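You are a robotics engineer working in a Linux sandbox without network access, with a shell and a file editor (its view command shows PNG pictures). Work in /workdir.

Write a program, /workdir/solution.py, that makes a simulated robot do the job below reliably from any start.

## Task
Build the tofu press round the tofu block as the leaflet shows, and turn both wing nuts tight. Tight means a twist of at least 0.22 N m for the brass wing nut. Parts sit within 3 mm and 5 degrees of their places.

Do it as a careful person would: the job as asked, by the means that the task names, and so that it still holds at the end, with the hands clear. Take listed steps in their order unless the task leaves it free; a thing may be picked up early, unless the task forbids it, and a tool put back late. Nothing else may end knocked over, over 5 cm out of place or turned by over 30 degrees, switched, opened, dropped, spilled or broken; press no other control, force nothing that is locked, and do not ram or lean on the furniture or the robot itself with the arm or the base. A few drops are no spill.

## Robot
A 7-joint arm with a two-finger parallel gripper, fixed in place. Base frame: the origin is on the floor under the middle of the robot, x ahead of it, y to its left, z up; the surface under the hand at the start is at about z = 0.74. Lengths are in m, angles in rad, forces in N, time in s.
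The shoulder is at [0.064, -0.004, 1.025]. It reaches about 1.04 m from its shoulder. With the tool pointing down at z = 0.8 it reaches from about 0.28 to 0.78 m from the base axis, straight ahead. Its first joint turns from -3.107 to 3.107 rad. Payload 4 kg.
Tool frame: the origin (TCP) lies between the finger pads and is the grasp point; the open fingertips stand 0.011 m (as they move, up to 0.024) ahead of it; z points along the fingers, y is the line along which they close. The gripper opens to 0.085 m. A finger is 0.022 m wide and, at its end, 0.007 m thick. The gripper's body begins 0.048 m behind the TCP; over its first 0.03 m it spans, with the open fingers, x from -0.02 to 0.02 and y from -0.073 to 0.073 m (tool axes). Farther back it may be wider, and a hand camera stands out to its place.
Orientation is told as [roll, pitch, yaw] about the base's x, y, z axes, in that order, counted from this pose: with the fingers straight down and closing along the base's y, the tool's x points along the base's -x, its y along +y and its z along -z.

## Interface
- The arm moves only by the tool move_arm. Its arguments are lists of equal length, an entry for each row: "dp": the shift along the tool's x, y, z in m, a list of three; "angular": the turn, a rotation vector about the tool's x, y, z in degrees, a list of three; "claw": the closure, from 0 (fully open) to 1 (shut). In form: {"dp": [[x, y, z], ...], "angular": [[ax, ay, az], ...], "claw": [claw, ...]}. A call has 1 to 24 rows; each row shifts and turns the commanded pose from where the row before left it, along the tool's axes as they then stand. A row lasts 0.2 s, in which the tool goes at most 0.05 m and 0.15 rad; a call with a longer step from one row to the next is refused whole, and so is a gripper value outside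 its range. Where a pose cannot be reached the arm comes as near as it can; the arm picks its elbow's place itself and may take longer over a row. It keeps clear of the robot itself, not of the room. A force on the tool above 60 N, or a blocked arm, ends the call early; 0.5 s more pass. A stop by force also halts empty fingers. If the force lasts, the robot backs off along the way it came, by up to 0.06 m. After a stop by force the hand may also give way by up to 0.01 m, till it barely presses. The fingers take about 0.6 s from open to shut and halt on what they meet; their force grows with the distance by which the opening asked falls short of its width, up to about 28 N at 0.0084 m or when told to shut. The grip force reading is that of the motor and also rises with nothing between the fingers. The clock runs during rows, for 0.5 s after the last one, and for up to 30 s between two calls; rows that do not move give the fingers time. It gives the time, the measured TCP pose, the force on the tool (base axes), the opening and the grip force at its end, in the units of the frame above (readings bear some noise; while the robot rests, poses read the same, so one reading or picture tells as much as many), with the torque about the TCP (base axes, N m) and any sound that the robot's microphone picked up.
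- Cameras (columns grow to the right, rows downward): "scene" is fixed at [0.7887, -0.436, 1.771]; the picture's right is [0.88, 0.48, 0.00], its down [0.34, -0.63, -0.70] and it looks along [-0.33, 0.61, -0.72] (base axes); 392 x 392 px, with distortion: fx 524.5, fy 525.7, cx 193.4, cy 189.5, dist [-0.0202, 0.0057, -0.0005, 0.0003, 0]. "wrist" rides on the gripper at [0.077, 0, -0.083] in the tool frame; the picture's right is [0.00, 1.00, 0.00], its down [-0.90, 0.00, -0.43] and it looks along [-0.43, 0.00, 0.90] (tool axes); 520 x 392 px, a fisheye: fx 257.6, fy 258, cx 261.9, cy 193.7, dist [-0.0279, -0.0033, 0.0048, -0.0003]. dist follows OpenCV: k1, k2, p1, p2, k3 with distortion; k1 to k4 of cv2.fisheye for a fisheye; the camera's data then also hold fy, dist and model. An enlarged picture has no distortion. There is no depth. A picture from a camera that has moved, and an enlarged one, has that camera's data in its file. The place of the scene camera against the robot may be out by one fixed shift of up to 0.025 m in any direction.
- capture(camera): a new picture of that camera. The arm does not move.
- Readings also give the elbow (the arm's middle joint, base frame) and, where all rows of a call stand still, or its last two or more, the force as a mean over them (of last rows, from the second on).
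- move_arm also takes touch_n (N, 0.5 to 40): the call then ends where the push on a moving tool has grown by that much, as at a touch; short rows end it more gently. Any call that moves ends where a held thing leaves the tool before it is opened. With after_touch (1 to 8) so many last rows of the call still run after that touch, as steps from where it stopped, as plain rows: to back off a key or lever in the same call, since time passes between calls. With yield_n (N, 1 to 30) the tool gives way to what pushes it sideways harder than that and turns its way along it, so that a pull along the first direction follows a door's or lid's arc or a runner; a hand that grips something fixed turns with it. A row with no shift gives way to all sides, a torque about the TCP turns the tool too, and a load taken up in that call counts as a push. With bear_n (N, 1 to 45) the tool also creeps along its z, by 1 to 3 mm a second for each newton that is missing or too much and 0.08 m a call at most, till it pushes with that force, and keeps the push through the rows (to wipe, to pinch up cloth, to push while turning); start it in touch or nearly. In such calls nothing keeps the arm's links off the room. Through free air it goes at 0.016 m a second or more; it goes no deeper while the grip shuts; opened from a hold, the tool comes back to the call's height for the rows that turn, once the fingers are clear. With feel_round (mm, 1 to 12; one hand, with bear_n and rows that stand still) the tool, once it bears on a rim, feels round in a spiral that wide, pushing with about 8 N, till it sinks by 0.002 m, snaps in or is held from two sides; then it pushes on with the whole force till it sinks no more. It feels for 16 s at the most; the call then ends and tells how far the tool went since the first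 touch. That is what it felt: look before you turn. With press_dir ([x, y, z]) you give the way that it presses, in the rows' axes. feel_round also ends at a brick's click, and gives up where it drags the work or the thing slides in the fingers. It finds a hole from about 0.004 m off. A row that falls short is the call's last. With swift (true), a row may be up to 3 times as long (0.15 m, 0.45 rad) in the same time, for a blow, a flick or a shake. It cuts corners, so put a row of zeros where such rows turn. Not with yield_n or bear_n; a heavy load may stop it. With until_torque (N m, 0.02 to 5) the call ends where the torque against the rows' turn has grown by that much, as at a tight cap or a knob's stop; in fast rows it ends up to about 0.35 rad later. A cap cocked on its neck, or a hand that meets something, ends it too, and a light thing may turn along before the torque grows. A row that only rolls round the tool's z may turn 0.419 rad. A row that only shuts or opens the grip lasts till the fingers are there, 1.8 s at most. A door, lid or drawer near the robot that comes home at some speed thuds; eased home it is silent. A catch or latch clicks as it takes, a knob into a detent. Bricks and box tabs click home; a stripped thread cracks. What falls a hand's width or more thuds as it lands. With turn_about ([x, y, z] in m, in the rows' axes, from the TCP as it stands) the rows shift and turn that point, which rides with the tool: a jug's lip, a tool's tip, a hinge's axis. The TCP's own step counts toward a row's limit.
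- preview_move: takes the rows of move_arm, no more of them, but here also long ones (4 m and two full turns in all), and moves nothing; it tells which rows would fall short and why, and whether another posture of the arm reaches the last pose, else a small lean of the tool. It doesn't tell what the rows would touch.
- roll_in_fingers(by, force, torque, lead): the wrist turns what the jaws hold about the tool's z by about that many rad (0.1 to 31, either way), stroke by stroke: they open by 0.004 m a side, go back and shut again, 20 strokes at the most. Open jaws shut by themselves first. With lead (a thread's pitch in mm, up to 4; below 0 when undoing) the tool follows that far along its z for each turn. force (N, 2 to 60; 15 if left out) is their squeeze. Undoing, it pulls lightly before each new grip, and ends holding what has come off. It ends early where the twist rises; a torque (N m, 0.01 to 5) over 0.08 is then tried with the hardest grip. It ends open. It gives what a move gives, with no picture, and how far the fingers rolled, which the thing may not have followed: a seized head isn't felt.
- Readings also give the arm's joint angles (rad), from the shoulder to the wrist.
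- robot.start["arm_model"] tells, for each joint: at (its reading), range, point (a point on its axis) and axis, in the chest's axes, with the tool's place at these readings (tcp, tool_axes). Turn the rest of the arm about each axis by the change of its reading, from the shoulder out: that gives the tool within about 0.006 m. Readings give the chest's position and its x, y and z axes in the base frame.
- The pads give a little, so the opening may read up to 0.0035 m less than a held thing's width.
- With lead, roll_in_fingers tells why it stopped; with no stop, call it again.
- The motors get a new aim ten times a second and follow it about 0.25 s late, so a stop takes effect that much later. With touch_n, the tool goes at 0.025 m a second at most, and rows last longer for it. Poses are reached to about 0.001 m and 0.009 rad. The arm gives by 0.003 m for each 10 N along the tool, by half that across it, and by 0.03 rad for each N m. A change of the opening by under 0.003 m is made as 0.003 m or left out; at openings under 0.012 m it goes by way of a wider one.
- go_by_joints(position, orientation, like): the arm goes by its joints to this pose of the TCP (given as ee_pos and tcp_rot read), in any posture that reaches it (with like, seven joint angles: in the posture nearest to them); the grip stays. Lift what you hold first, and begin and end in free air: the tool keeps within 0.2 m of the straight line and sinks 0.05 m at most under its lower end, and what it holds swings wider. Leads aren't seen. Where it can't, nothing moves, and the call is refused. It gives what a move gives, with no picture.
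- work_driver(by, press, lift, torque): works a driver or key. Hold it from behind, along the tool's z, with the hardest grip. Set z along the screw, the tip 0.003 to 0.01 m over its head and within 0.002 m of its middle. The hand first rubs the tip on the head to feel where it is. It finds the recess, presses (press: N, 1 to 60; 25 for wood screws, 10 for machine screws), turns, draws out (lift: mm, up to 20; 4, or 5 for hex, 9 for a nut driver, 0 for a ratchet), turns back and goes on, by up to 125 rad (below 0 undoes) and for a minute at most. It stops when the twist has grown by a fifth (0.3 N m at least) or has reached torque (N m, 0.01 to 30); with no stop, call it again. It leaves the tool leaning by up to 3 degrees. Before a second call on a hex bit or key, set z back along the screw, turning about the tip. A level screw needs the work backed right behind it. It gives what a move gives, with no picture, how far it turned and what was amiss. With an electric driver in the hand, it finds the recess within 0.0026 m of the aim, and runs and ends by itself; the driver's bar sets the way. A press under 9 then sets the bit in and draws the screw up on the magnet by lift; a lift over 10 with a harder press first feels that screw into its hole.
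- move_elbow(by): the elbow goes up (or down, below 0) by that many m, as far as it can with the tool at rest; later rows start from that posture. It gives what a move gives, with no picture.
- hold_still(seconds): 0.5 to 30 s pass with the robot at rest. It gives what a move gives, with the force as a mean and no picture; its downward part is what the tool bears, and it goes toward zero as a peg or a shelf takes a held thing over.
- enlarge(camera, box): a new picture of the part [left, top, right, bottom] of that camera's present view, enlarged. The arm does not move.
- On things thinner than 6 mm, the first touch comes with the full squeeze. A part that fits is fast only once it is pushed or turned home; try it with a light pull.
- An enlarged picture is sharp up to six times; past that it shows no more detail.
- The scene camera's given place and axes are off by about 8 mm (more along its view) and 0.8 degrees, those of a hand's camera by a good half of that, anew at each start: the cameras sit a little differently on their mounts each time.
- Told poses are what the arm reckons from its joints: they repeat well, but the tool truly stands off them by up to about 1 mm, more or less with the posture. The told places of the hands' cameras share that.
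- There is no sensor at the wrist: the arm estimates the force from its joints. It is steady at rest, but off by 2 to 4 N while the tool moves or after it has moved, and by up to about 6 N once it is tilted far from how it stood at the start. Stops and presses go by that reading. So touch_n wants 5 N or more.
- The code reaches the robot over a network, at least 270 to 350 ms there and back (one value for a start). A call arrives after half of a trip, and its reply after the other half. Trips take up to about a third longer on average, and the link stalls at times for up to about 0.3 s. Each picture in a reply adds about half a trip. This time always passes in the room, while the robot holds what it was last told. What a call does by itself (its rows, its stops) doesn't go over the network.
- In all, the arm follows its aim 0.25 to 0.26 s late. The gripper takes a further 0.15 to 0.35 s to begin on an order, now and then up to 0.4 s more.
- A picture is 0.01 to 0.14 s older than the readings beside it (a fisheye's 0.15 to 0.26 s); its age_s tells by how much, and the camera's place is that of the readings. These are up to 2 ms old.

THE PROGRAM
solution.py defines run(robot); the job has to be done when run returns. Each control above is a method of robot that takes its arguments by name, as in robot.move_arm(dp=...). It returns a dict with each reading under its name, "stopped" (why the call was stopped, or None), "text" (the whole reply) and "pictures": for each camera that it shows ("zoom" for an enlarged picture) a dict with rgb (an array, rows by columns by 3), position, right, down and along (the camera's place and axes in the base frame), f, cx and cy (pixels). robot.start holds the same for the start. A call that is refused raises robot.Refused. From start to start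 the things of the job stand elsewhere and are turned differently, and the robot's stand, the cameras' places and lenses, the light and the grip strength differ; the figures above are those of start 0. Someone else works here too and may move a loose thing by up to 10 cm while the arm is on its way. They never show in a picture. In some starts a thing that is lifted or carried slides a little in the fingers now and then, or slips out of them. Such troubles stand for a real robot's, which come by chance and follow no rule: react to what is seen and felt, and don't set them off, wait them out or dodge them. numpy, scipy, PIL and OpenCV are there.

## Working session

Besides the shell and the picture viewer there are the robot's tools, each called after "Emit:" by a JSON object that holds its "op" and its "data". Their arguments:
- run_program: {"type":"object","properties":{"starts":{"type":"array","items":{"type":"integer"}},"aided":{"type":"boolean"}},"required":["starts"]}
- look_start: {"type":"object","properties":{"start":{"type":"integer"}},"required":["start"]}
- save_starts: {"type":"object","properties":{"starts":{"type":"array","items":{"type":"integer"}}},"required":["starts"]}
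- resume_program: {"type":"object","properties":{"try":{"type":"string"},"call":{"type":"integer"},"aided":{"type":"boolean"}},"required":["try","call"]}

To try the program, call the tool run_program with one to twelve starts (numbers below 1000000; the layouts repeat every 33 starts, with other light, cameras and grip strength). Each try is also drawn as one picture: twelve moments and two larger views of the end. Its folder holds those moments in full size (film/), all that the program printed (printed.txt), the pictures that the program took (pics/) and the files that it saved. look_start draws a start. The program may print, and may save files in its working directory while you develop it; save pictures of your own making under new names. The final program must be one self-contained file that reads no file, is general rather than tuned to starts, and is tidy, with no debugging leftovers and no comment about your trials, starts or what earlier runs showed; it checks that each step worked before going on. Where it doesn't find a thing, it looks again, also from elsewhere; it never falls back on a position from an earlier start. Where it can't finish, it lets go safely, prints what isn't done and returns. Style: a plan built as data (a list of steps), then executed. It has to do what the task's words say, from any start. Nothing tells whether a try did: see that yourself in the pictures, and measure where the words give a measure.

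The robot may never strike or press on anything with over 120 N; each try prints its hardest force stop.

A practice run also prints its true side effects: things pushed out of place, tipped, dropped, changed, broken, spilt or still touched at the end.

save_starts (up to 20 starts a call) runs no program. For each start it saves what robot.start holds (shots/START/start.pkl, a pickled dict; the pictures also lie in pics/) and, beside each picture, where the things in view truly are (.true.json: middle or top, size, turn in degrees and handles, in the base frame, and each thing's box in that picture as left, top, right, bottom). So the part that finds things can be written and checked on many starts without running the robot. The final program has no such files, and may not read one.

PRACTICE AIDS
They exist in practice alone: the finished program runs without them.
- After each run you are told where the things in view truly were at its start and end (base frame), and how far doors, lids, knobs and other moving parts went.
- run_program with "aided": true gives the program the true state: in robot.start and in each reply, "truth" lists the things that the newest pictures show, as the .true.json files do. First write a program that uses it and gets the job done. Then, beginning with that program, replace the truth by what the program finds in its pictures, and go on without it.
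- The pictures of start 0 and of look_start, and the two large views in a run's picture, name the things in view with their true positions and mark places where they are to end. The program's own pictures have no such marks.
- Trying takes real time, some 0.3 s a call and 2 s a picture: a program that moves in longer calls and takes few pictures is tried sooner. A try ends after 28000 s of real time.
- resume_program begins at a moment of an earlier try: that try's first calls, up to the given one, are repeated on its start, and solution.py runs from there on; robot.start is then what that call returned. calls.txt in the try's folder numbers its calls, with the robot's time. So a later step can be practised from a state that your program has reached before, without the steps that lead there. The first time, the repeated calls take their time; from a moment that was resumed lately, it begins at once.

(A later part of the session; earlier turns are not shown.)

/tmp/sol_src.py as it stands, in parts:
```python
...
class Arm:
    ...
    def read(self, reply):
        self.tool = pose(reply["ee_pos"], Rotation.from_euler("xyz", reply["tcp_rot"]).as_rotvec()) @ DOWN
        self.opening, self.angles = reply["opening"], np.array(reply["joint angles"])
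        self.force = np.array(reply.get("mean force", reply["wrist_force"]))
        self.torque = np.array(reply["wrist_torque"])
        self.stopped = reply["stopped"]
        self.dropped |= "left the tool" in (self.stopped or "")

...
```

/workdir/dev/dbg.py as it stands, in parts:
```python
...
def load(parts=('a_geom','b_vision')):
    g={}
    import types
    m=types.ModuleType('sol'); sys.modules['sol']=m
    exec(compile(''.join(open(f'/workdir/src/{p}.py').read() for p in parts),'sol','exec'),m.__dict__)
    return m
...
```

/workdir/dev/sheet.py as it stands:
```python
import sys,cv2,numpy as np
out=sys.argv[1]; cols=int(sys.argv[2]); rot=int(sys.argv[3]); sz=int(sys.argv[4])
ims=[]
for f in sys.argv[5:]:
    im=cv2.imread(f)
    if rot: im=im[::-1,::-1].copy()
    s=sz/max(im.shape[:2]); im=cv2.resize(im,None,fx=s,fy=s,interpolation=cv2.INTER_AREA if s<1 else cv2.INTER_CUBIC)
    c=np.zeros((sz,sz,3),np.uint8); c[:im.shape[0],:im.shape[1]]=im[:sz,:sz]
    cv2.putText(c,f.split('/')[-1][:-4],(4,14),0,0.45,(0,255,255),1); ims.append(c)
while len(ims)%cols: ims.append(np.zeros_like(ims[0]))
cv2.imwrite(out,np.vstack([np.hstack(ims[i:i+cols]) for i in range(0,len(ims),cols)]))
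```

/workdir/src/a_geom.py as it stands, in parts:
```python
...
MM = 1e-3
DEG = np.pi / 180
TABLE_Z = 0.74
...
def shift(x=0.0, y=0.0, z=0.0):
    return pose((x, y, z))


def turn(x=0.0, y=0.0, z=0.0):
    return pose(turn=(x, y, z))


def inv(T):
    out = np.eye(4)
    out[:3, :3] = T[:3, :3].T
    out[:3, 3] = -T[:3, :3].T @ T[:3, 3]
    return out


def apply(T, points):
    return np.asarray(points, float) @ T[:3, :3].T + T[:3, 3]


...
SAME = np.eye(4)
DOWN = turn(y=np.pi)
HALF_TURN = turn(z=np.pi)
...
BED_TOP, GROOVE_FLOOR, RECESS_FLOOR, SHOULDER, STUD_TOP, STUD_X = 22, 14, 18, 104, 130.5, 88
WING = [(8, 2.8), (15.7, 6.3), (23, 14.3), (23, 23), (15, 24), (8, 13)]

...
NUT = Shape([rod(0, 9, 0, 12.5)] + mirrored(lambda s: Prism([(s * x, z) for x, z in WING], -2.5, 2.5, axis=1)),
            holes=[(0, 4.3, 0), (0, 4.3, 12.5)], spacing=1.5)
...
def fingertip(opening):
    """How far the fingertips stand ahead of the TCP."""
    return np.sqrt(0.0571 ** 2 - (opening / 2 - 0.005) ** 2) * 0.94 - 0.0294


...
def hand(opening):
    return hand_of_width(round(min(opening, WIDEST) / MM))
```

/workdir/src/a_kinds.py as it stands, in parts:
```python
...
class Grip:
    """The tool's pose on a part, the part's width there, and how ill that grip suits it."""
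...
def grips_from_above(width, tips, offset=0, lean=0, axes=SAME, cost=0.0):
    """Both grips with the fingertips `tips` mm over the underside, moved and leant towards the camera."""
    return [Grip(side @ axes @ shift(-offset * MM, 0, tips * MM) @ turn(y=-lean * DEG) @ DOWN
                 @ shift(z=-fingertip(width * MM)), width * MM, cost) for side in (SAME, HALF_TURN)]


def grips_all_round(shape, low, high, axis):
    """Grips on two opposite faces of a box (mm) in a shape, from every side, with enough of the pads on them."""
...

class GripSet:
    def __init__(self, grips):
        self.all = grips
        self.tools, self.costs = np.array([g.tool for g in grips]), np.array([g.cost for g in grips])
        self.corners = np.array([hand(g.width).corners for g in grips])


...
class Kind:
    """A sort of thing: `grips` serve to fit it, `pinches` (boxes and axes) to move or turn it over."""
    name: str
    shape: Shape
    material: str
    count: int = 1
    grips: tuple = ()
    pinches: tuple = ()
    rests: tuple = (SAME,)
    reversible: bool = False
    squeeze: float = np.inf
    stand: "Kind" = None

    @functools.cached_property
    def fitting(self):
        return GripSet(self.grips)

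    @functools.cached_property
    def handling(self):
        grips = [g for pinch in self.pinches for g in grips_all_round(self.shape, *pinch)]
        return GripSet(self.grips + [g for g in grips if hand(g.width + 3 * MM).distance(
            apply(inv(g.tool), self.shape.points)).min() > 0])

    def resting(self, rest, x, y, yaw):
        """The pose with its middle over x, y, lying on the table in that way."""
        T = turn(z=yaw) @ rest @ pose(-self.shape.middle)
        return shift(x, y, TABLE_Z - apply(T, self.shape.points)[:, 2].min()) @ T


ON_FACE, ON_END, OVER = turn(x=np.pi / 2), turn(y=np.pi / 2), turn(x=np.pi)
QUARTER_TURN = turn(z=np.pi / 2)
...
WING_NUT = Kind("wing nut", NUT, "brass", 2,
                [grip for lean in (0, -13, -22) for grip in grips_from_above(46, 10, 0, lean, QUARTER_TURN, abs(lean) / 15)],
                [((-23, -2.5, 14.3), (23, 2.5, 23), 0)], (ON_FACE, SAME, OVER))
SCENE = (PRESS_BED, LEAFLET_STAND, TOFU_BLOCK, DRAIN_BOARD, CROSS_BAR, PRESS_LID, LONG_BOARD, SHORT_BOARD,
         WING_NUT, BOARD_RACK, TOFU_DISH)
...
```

```bash
cd /workdir && grep -h -E "seated|^STEP" runs/032_start6/note.txt | head -90 | cut -c1-200; grep -E "  down|at entry|lower stopped" runs/032_start6/note.txt | cut -c1-220
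```

```text
STEP finding all parts 1
STEP fitting the drain board 45
STEP fitting the drain board 101
  seated drain board [0.87, 0.82, 0.82, 0.82] [-0.05, -0.15, 17.66, -0.93, 0.12, 0.09]
STEP fitting the tofu 151
STEP fitting the tofu 213
  seated tofu [0.79, 0.74, 0.74, 0.74] [0.92, 1.07, 29.73, 0.27, -1.72, 179.94]
STEP fitting the first long board 262
  seated tofu [0.79, 0.73, 0.76, 0.74] [1.14, 0.55, 31.27, 0.62, 0.55, -0.2]
  seated long board [0.82, 0.75, 0.75, 0.77] [0.03, 36.07, 13.49, 0.19, -0.06, -0.09]
STEP fitting the second long board 309
  seated tofu [0.81, 0.75, 0.76, 0.76] [1.34, 0.56, 31.48, -0.04, -0.1, -0.3]
  seated long board [0.75, 0.71, 0.71, 0.7] [-0.09, -35.65, 13.75, 0.47, 0.91, -179.61]
  seated long board [0.79, 0.75, 0.74, 0.74] [0.19, 36.62, 13.76, 0.85, -0.23, -0.0]
STEP fitting the first short board 356
  seated tofu [0.78, 0.75, 0.76, 0.73] [1.05, 0.52, 32.08, 0.57, 0.11, -0.04]
  seated long board [0.71, 0.67, 0.66, 0.69] [0.6, -36.11, 13.32, -0.08, 0.36, -179.88]
  seated long board [0.73, 0.68, 0.67, 0.67] [0.72, 35.8, 13.55, 0.05, -0.37, -0.08]
  seated short board [0.77, 0.72, 0.72, 0.72] [53.61, 0.36, 21.68, -0.58, 0.75, -89.94]
STEP fitting the second short board 406
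  seated tofu [0.84, 0.76, 0.79, 0.79] [1.15, 0.25, 31.92, -0.4, -0.01, 0.04]
  seated long board [0.74, 0.68, 0.69, 0.7] [0.8, -36.55, 14.35, 0.35, -0.04, -179.9]
  seated long board [0.77, 0.72, 0.68, 0.68] [0.3, 35.75, 14.44, 0.19, -0.14, 0.17]
  seated short board [0.88, 0.83, 0.83, 0.83] [-53.49, -0.57, 21.64, 0.2, 0.31, 90.25]
  seated short board [0.85, 0.8, 0.8, 0.77] [55.36, -0.13, 21.55, 0.7, -0.34, -89.67]
STEP fitting the lid 456
  seated lid [0.77, 0.71, 0.72, 0.72] [1.28, 0.27, 72.76, 0.21, 1.22, -179.94]
  seated long board [0.79, 0.74, 0.74, 0.74] [0.71, -36.78, 13.71, 0.17, -0.33, -179.92]
  seated long board [0.86, 0.82, 0.82, 0.82] [0.59, 36.13, 13.18, 0.21, -0.45, -0.02]
  seated short board [0.9, 0.85, 0.84, 0.84] [-53.36, -0.42, 21.46, 0.19, 0.1, 90.13]
  seated short board [0.88, 0.83, 0.81, 0.83] [54.07, -0.49, 21.39, -0.39, 0.53, -89.83]
STEP fitting the cross bar 506
  seated cross bar [0.87, 0.82, 0.86, 0.85] [1.07, 1.0, 103.66, -0.28, -2.03, 179.86]
  seated lid [0.86, 0.69, 0.69, 0.75] [0.99, 0.47, 74.71, 0.58, -4.76, 179.9]
  seated long board [0.74, 0.7, 0.69, 0.73] [0.95, -36.47, 14.48, 0.67, -0.28, -179.92]
  seated long board [0.8, 0.75, 0.75, 0.75] [0.47, 35.31, 12.75, -0.67, -0.35, -0.07]
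  seated short board [0.91, 0.86, 0.86, 0.86] [-53.07, -0.13, 21.94, -0.06, -0.16, 90.06]
  seated short board [0.89, 0.84, 0.78, 0.84] [53.88, -0.61, 21.84, -0.55, 0.5, -89.85]
STEP fitting the first wing nut 559
STEP fitting the first wing nut 595
STEP fitting the first wing nut 644
STEP fitting the first wing nut 671
STEP fitting the first wing nut 698
STEP fitting the first wing nut 827
STEP fitting the first wing nut 979
STEP fitting the first wing nut 1009
  at entry [0.65, -0.04, 11.9, -0.09, -0.25, 0.14] 3.5
  down 0.0 [-0.62, 0.35, 3.76, -0.15, 0.22, -0.01] [0.35, -0.52, -0.71]
  lower stopped stopped in row 9: the force on the tool changed by as much as was asked; the commanded pose now lies on the row's line, as far along as the tool got [0.2, 0.4, -2.8] [-0.11, -0.41, -17.11, -0.0, -0.06, -0
  at entry [-0.24, 0.44, 8.0, -0.28, 0.13, -0.15] 0.7
  down 0.0 [-0.65, -0.19, 0.71, 0.24, -0.37, -0.05] [-0.16, 0.24, -1.38]
  at entry [0.35, 0.13, 15.94, -0.07, -0.24, 0.27] 7.5
  down 0.0 [0.06, -0.0, 7.51, -0.24, -0.31, 0.23] [0.06, -0.98, -0.29]
  at entry [-0.58, 0.05, 15.74, 0.18, -0.08, -0.19] 7.5
  down 0.0 [-0.33, -0.03, 7.19, 0.19, -0.01, -0.31] [-1.9, 0.88, -0.97]
  at entry [0.27, -0.39, 66.09, -0.01, -0.26, 0.15] 9.2
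  lower stopped stopped in row 13: the force on the tool changed by as much as was asked; the commanded pose now lies on the row's line, as far along as the tool got [-0.9, 0.2, 1.1] [-3.11, 0.27, -19.48, -0.02, -0.26, -
  down 19.7 [-0.71, 0.41, 28.87, 0.2, -0.24, -0.14] [-0.9, 0.2, 1.1]
  at entry [0.31, -0.16, 65.46, 0.09, -0.04, 0.16] 9.2
  down 0.0 [0.31, -0.34, 9.54, -0.05, 0.02, -0.11] [-0.46, 3.69, 1.4]
  at entry [-0.52, -0.47, 66.22, -0.05, 0.08, 0.31] 9.2
  lower stopped stopped in row 13: the force on the tool changed by as much as was asked; the commanded pose now lies on the row's line, as far along as the tool got [-1.6, 0.6, 2.0] [-4.37, -0.44, -19.92, -0.0, 0.04, 0.
  down 20.39 [0.08, 0.64, 29.55, 0.16, -0.06, -0.2] [-1.6, 0.6, 2.0]
  at entry [-0.75, -0.27, 66.03, 0.22, -0.08, -0.04] 9.2
  down 0.0 [-0.12, 0.31, 8.96, 0.29, 0.46, -0.02] [0.7, -0.7, 0.39]
  at entry [-0.13, 0.09, 14.22, -0.16, 0.12, -0.09] 0.7
  down 0.0 [0.25, 0.43, 1.58, -0.11, -0.18, -0.05] [0.39, 0.24, -0.1]
  at entry [-0.39, -0.06, 31.99, -0.06, 0.05, -0.24] 0.7
  down 0.0 [-0.07, 0.2, 0.79, -0.03, 0.1, -0.17] [-2.1, -2.24, -0.91]
```

View /workdir/runs/032_start6/film.png

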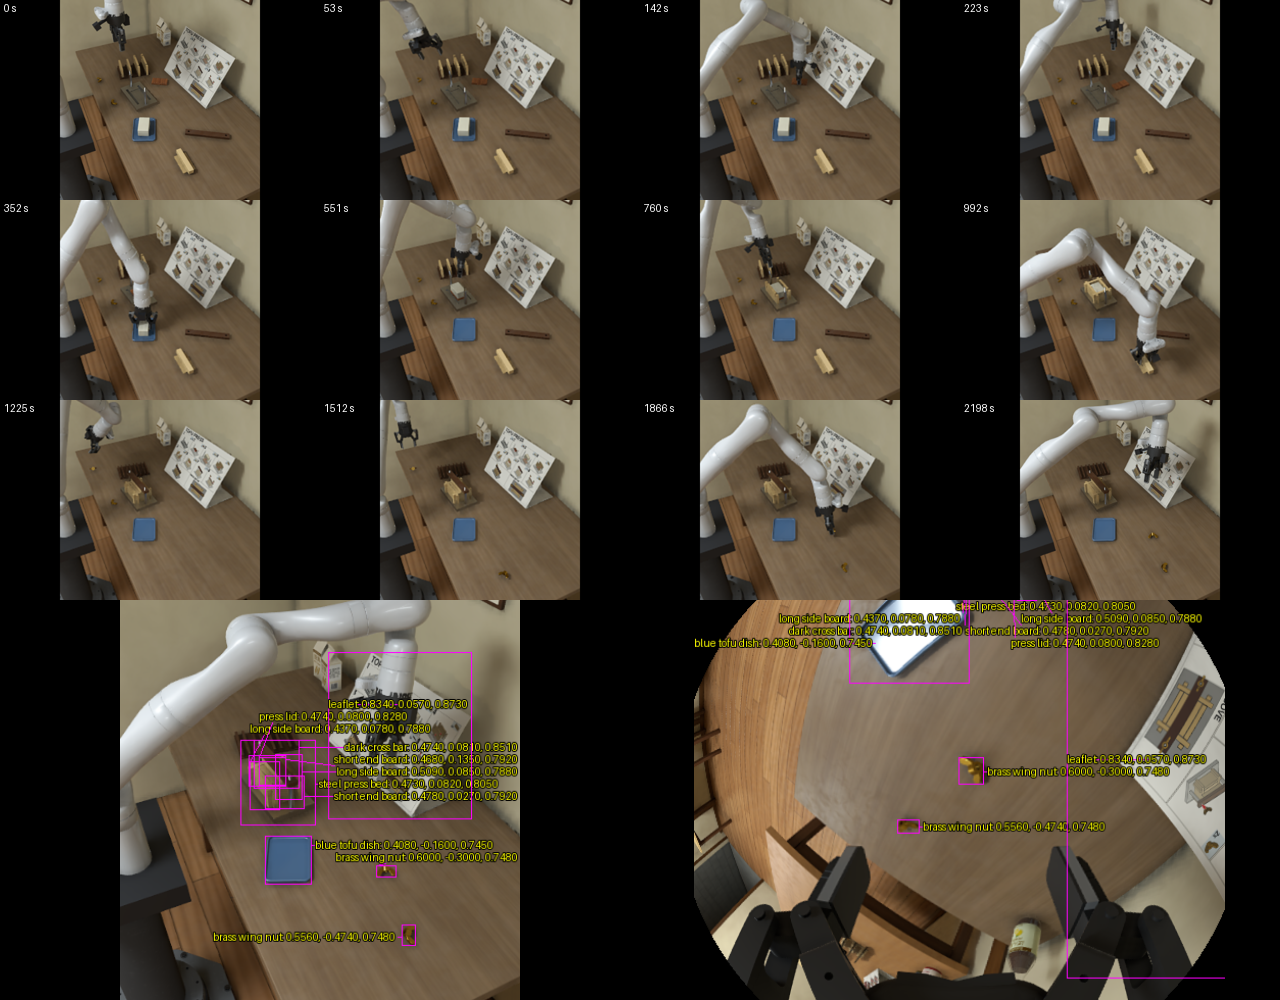

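```bash
cd /workdir && python3 - <<'E'
import json,glob,collections,numpy as np
names=collections.Counter()
for s in range(33):
    ts=[]
    for f in glob.glob(f'shots/{s}/pics/*.true.json'):
        d=json.load(open(f)); ts+=d['things'] if isinstance(d,dict) else d
    for t in ts: names[t['name']]+=1
print(names)
E
python3 dev/sheet.py /tmp/all.png 6 0 260 $(for s in $(seq 0 29); do ls shots/$s/pics/*scene.png; done)
```

```text
Counter({'long side board': 132, 'short end board': 132, 'brass wing nut': 132, 'steel press bed': 66, 'slatted drain board': 66, 'firm tofu block': 66, 'press lid': 66, 'dark cross bar': 66, 'blue tofu dish': 38, 'board rack': 26, 'leaflet': 4})
```

View /tmp/all.png

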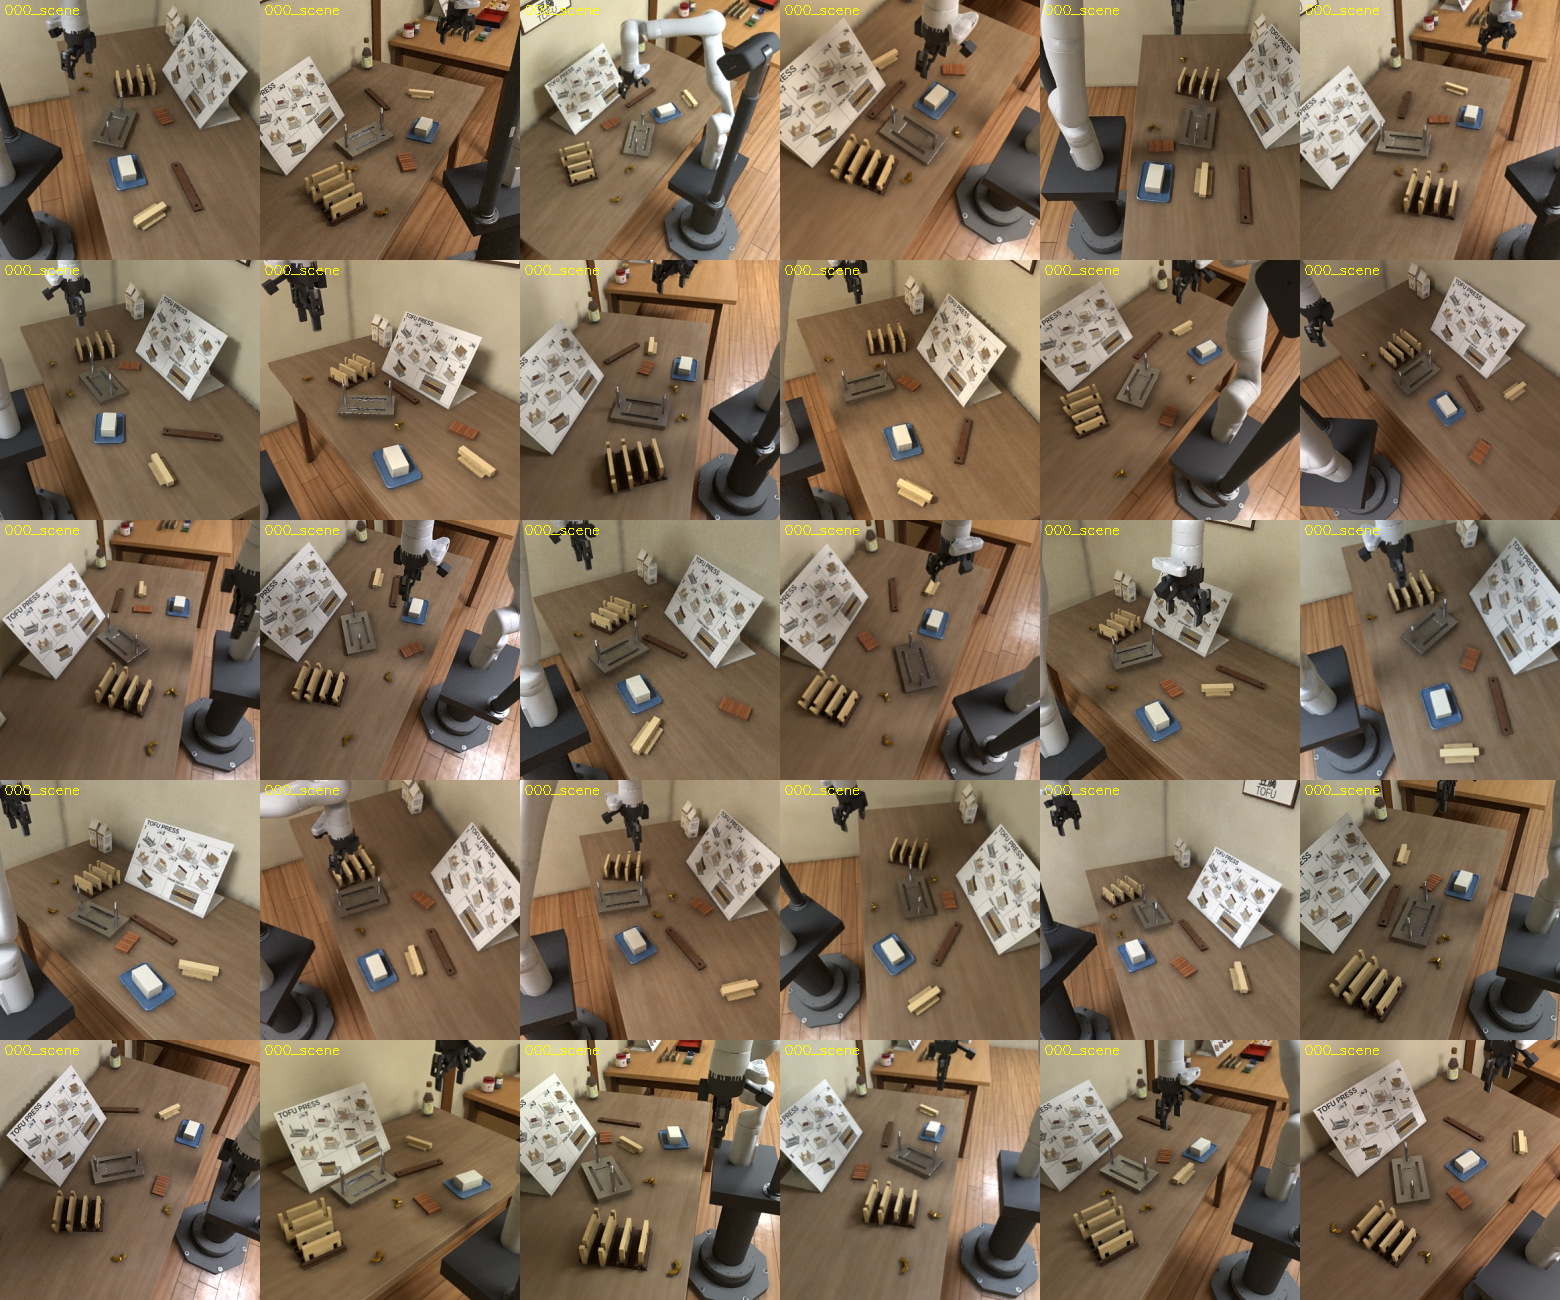

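```bash
cd /workdir && python3 - <<'E'
import re
def sub(path, old, new, count=1):
    s=open(path).read()
    assert s.count(old)>=1, (path, old[:60])
    open(path,'w').write(s.replace(old,new,count))

# ---- nut grips
sub('src/a_kinds.py','''class GripSet:''','''def wing_pinches():
    """Grips on a nut's wing tips, at every lean and as deep as the table allows in each of its rests."""
    grips = []
    for angle, lean, side in itertools.product(np.arange(4) * np.pi / 2, np.arange(-60, 61, 7.5) * DEG, (SAME, HALF_TURN)):
        rest, slope = turn(x=angle), np.array([abs(np.sin(lean)), np.cos(lean)])
        room = rest[2, :3] @ WING_TIPS - apply(rest, NUT.points)[:, 2].min() - 1.4 * MM
        across = min(11 * MM, room / slope.sum())
        depth = min((room - across * slope[0]) / slope[1], 17 * MM)
        tool = (shift(*WING_TIPS) @ inv(rest) @ QUARTER_TURN @ side @ turn(y=lean) @ DOWN
                @ shift(np.sign(lean) * (across - 11 * MM), 0, depth - fingertip(WING_SPAN)))
        grips.append(Grip(tool, WING_SPAN, 12 * MM / depth))
    return grips


class GripSet:''')
sub('src/a_kinds.py','''    """A sort of thing: `grips` serve to fit it, `pinches` (boxes and axes) to move or turn it over."""''',
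 '''    """A sort of thing: `grips` serve to fit it, `pinches` to move it or turn it over."""''')
sub('src/a_kinds.py','''        grips = [g for pinch in self.pinches for g in grips_all_round(self.shape, *pinch)]
''','''        grips = [g for pinch in self.pinches for g in grips_all_round(self.shape, *pinch)]
        grips += wing_pinches() if self.shape is NUT else []
''')
sub('src/a_kinds.py','''                [grip for lean in (0, -13, -22) for grip in grips_from_above(46, 10, 0, lean, QUARTER_TURN, abs(lean) / 15)],
                [((-23, -2.5, 14.3), (23, 2.5, 23), 0)], (ON_FACE, SAME, OVER))''','''                [grip for lean in (0, -13, -22)
                 for grip in grips_from_above(46, 2 - lean / 5, 0, lean, QUARTER_TURN, abs(lean) / 15)],
                [((-11, -2.5, 0), (11, 2.5, 17), 1)][:0], (ON_FACE, SAME, OVER))''')
sub('src/a_geom.py','''WING = [''','''WING_SPAN, WING_TIPS = 46 * MM, np.array([0, 0, 18.65 * MM])
WING = [''')
E
cat > dev/t24.py <<'E'
from data import *
G=WING_NUT.handling
print(len(G.all))
for rest,nm in ((ON_FACE,'face'),(SAME,'up'),(OVER,'over')):
    T=WING_NUT.resting(rest,0,0,0)
    rows=[]
    for g in G.all:
        W=T@g.tool
        low=apply(W,hand(g.width).corners)[:,2].min()-TABLE_Z
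        if W[2,2]<-np.cos(62*DEG) and low>1.2*MM:
            p=apply(inv(g.tool),WING_TIPS)
            rows.append((round(np.degrees(np.arctan2(W[2,0],-W[2,2])),1),round(low*1e3,1),round(p[0]*1e3,1),round((fingertip(g.width)-p[2])*1e3,1),round(g.cost,2)))
    print(nm,sorted(set(rows)))
E
cd dev && python3 t24.py
```

```text
142
face [(np.float64(-45.0), np.float64(5.0), np.float64(8.2), np.float64(2.8), np.float64(4.3)), (np.float64(-37.5), np.float64(5.0), np.float64(8.2), np.float64(2.8), np.float64(4.26)), (np.float64(-30.0), np.float64(5.0), np.float64(8.1), np.float64(2.9), np.float64(4.15)), (np.float64(-0.0), np.float64(1.4), np.float64(0.0), np.float64(7.6), np.float64(1.58)), (np.float64(30.0), np.float64(5.0), np.float64(-8.1), np.float64(2.9), np.float64(4.15)), (np.float64(37.5), np.float64(5.0), np.float64(-8.2), np.float64(2.8), np.float64(4.26)), (np.float64(45.0), np.float64(5.0), np.float64(-8.2), np.float64(2.8), np.float64(4.3)), (np.float64(52.5), np.float64(5.0), np.float64(-8.2), np.float64(2.8), np.float64(4.26)), (np.float64(60.0), np.float64(5.0), np.float64(-8.1), np.float64(2.9), np.float64(4.15))]
up [(np.float64(-45.0), np.float64(1.4), np.float64(-0.0), np.float64(13.4), np.float64(0.9)), (np.float64(-45.0), np.float64(11.1), np.float64(5.6), np.float64(5.4), np.float64(2.23)), (np.float64(-37.5), np.float64(1.4), np.float64(0.0), np.float64(13.3), np.float64(0.9)), (np.float64(-37.5), np.float64(11.0), np.float64(5.6), np.float64(5.4), np.float64(2.21)), (np.float64(-30.0), np.float64(1.4), np.float64(0.0), np.float64(13.6), np.float64(0.88)), (np.float64(-30.0), np.float64(11.0), np.float64(5.4), np.float64(5.6), np.float64(2.16)), (np.float64(-22.5), np.float64(1.4), np.float64(0.0), np.float64(14.1), np.float64(0.85)), (np.float64(-15.0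), np.float64(1.4), np.float64(0.0), np.float64(14.9), np.float64(0.8)), (np.float64(-7.5), np.float64(1.4), np.float64(0.0), np.float64(16.0), np.float64(0.75)), (np.float64(-0.0), np.float64(1.7), np.float64(0.0), np.float64(17.0), 0.71), (np.float64(-0.0), np.float64(2.0), np.float64(-0.0), np.float64(16.7), 0.0), (np.float64(7.5), np.float64(1.4), np.float64(0.0), np.float64(16.0), np.float64(0.75)), (np.float64(13.0), np.float64(2.1), np.float64(3.2), np.float64(13.7), 0.87), (np.float64(15.0), np.float64(1.4), np.float64(0.0), np.float64(14.9), np.float64(0.8)), (np.float64(22.0), np.float64(2.3), np.float64(4.6), np.float64(11.4), 1.47), (np.float64(22.5), np.float64(1.4), np.float64(0.0), np.float64(14.1), np.float64(0.85)), (np.float64(30.0), np.float64(1.4), np.float64(0.0), np.float64(13.6), np.float64(0.88)), (np.float64(30.0), np.float64(11.0), np.float64(-5.4), np.float64(5.6), np.float64(2.16)), (np.float64(37.5), np.float64(1.4), np.float64(-0.0), np.float64(13.3), np.float64(0.9)), (np.float64(37.5), np.float64(11.0), np.float64(-5.6), np.float64(5.4), np.float64(2.21)), (np.float64(45.0), np.float64(1.4), np.float64(0.0), np.float64(13.4), np.float64(0.9)), (np.float64(45.0), np.float64(11.1), np.float64(-5.6), np.float64(5.4), np.float64(2.23)), (np.float64(52.5), np.float64(1.4), np.float64(0.0), np.float64(14.0), np.float64(0.86)), (np.float64(52.5), np.float64(11.0), np.float64(-5.6), np.float64(5.4), np.float64(2.21)), (np.float64(52.5), np.float64(11.1), np.float64(-5.6), np.float64(5.4), np.float64(2.21)), (np.float64(60.0), np.float64(1.4), np.float64(0.0), np.float64(15.4), np.float64(0.78)), (np.float64(60.0), np.float64(11.1), np.float64(-5.4), np.float64(5.6), np.float64(2.16))]
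over [(np.float64(-0.0), np.float64(1.4), np.float64(0.0), np.float64(3.9), np.float64(3.04))]
```

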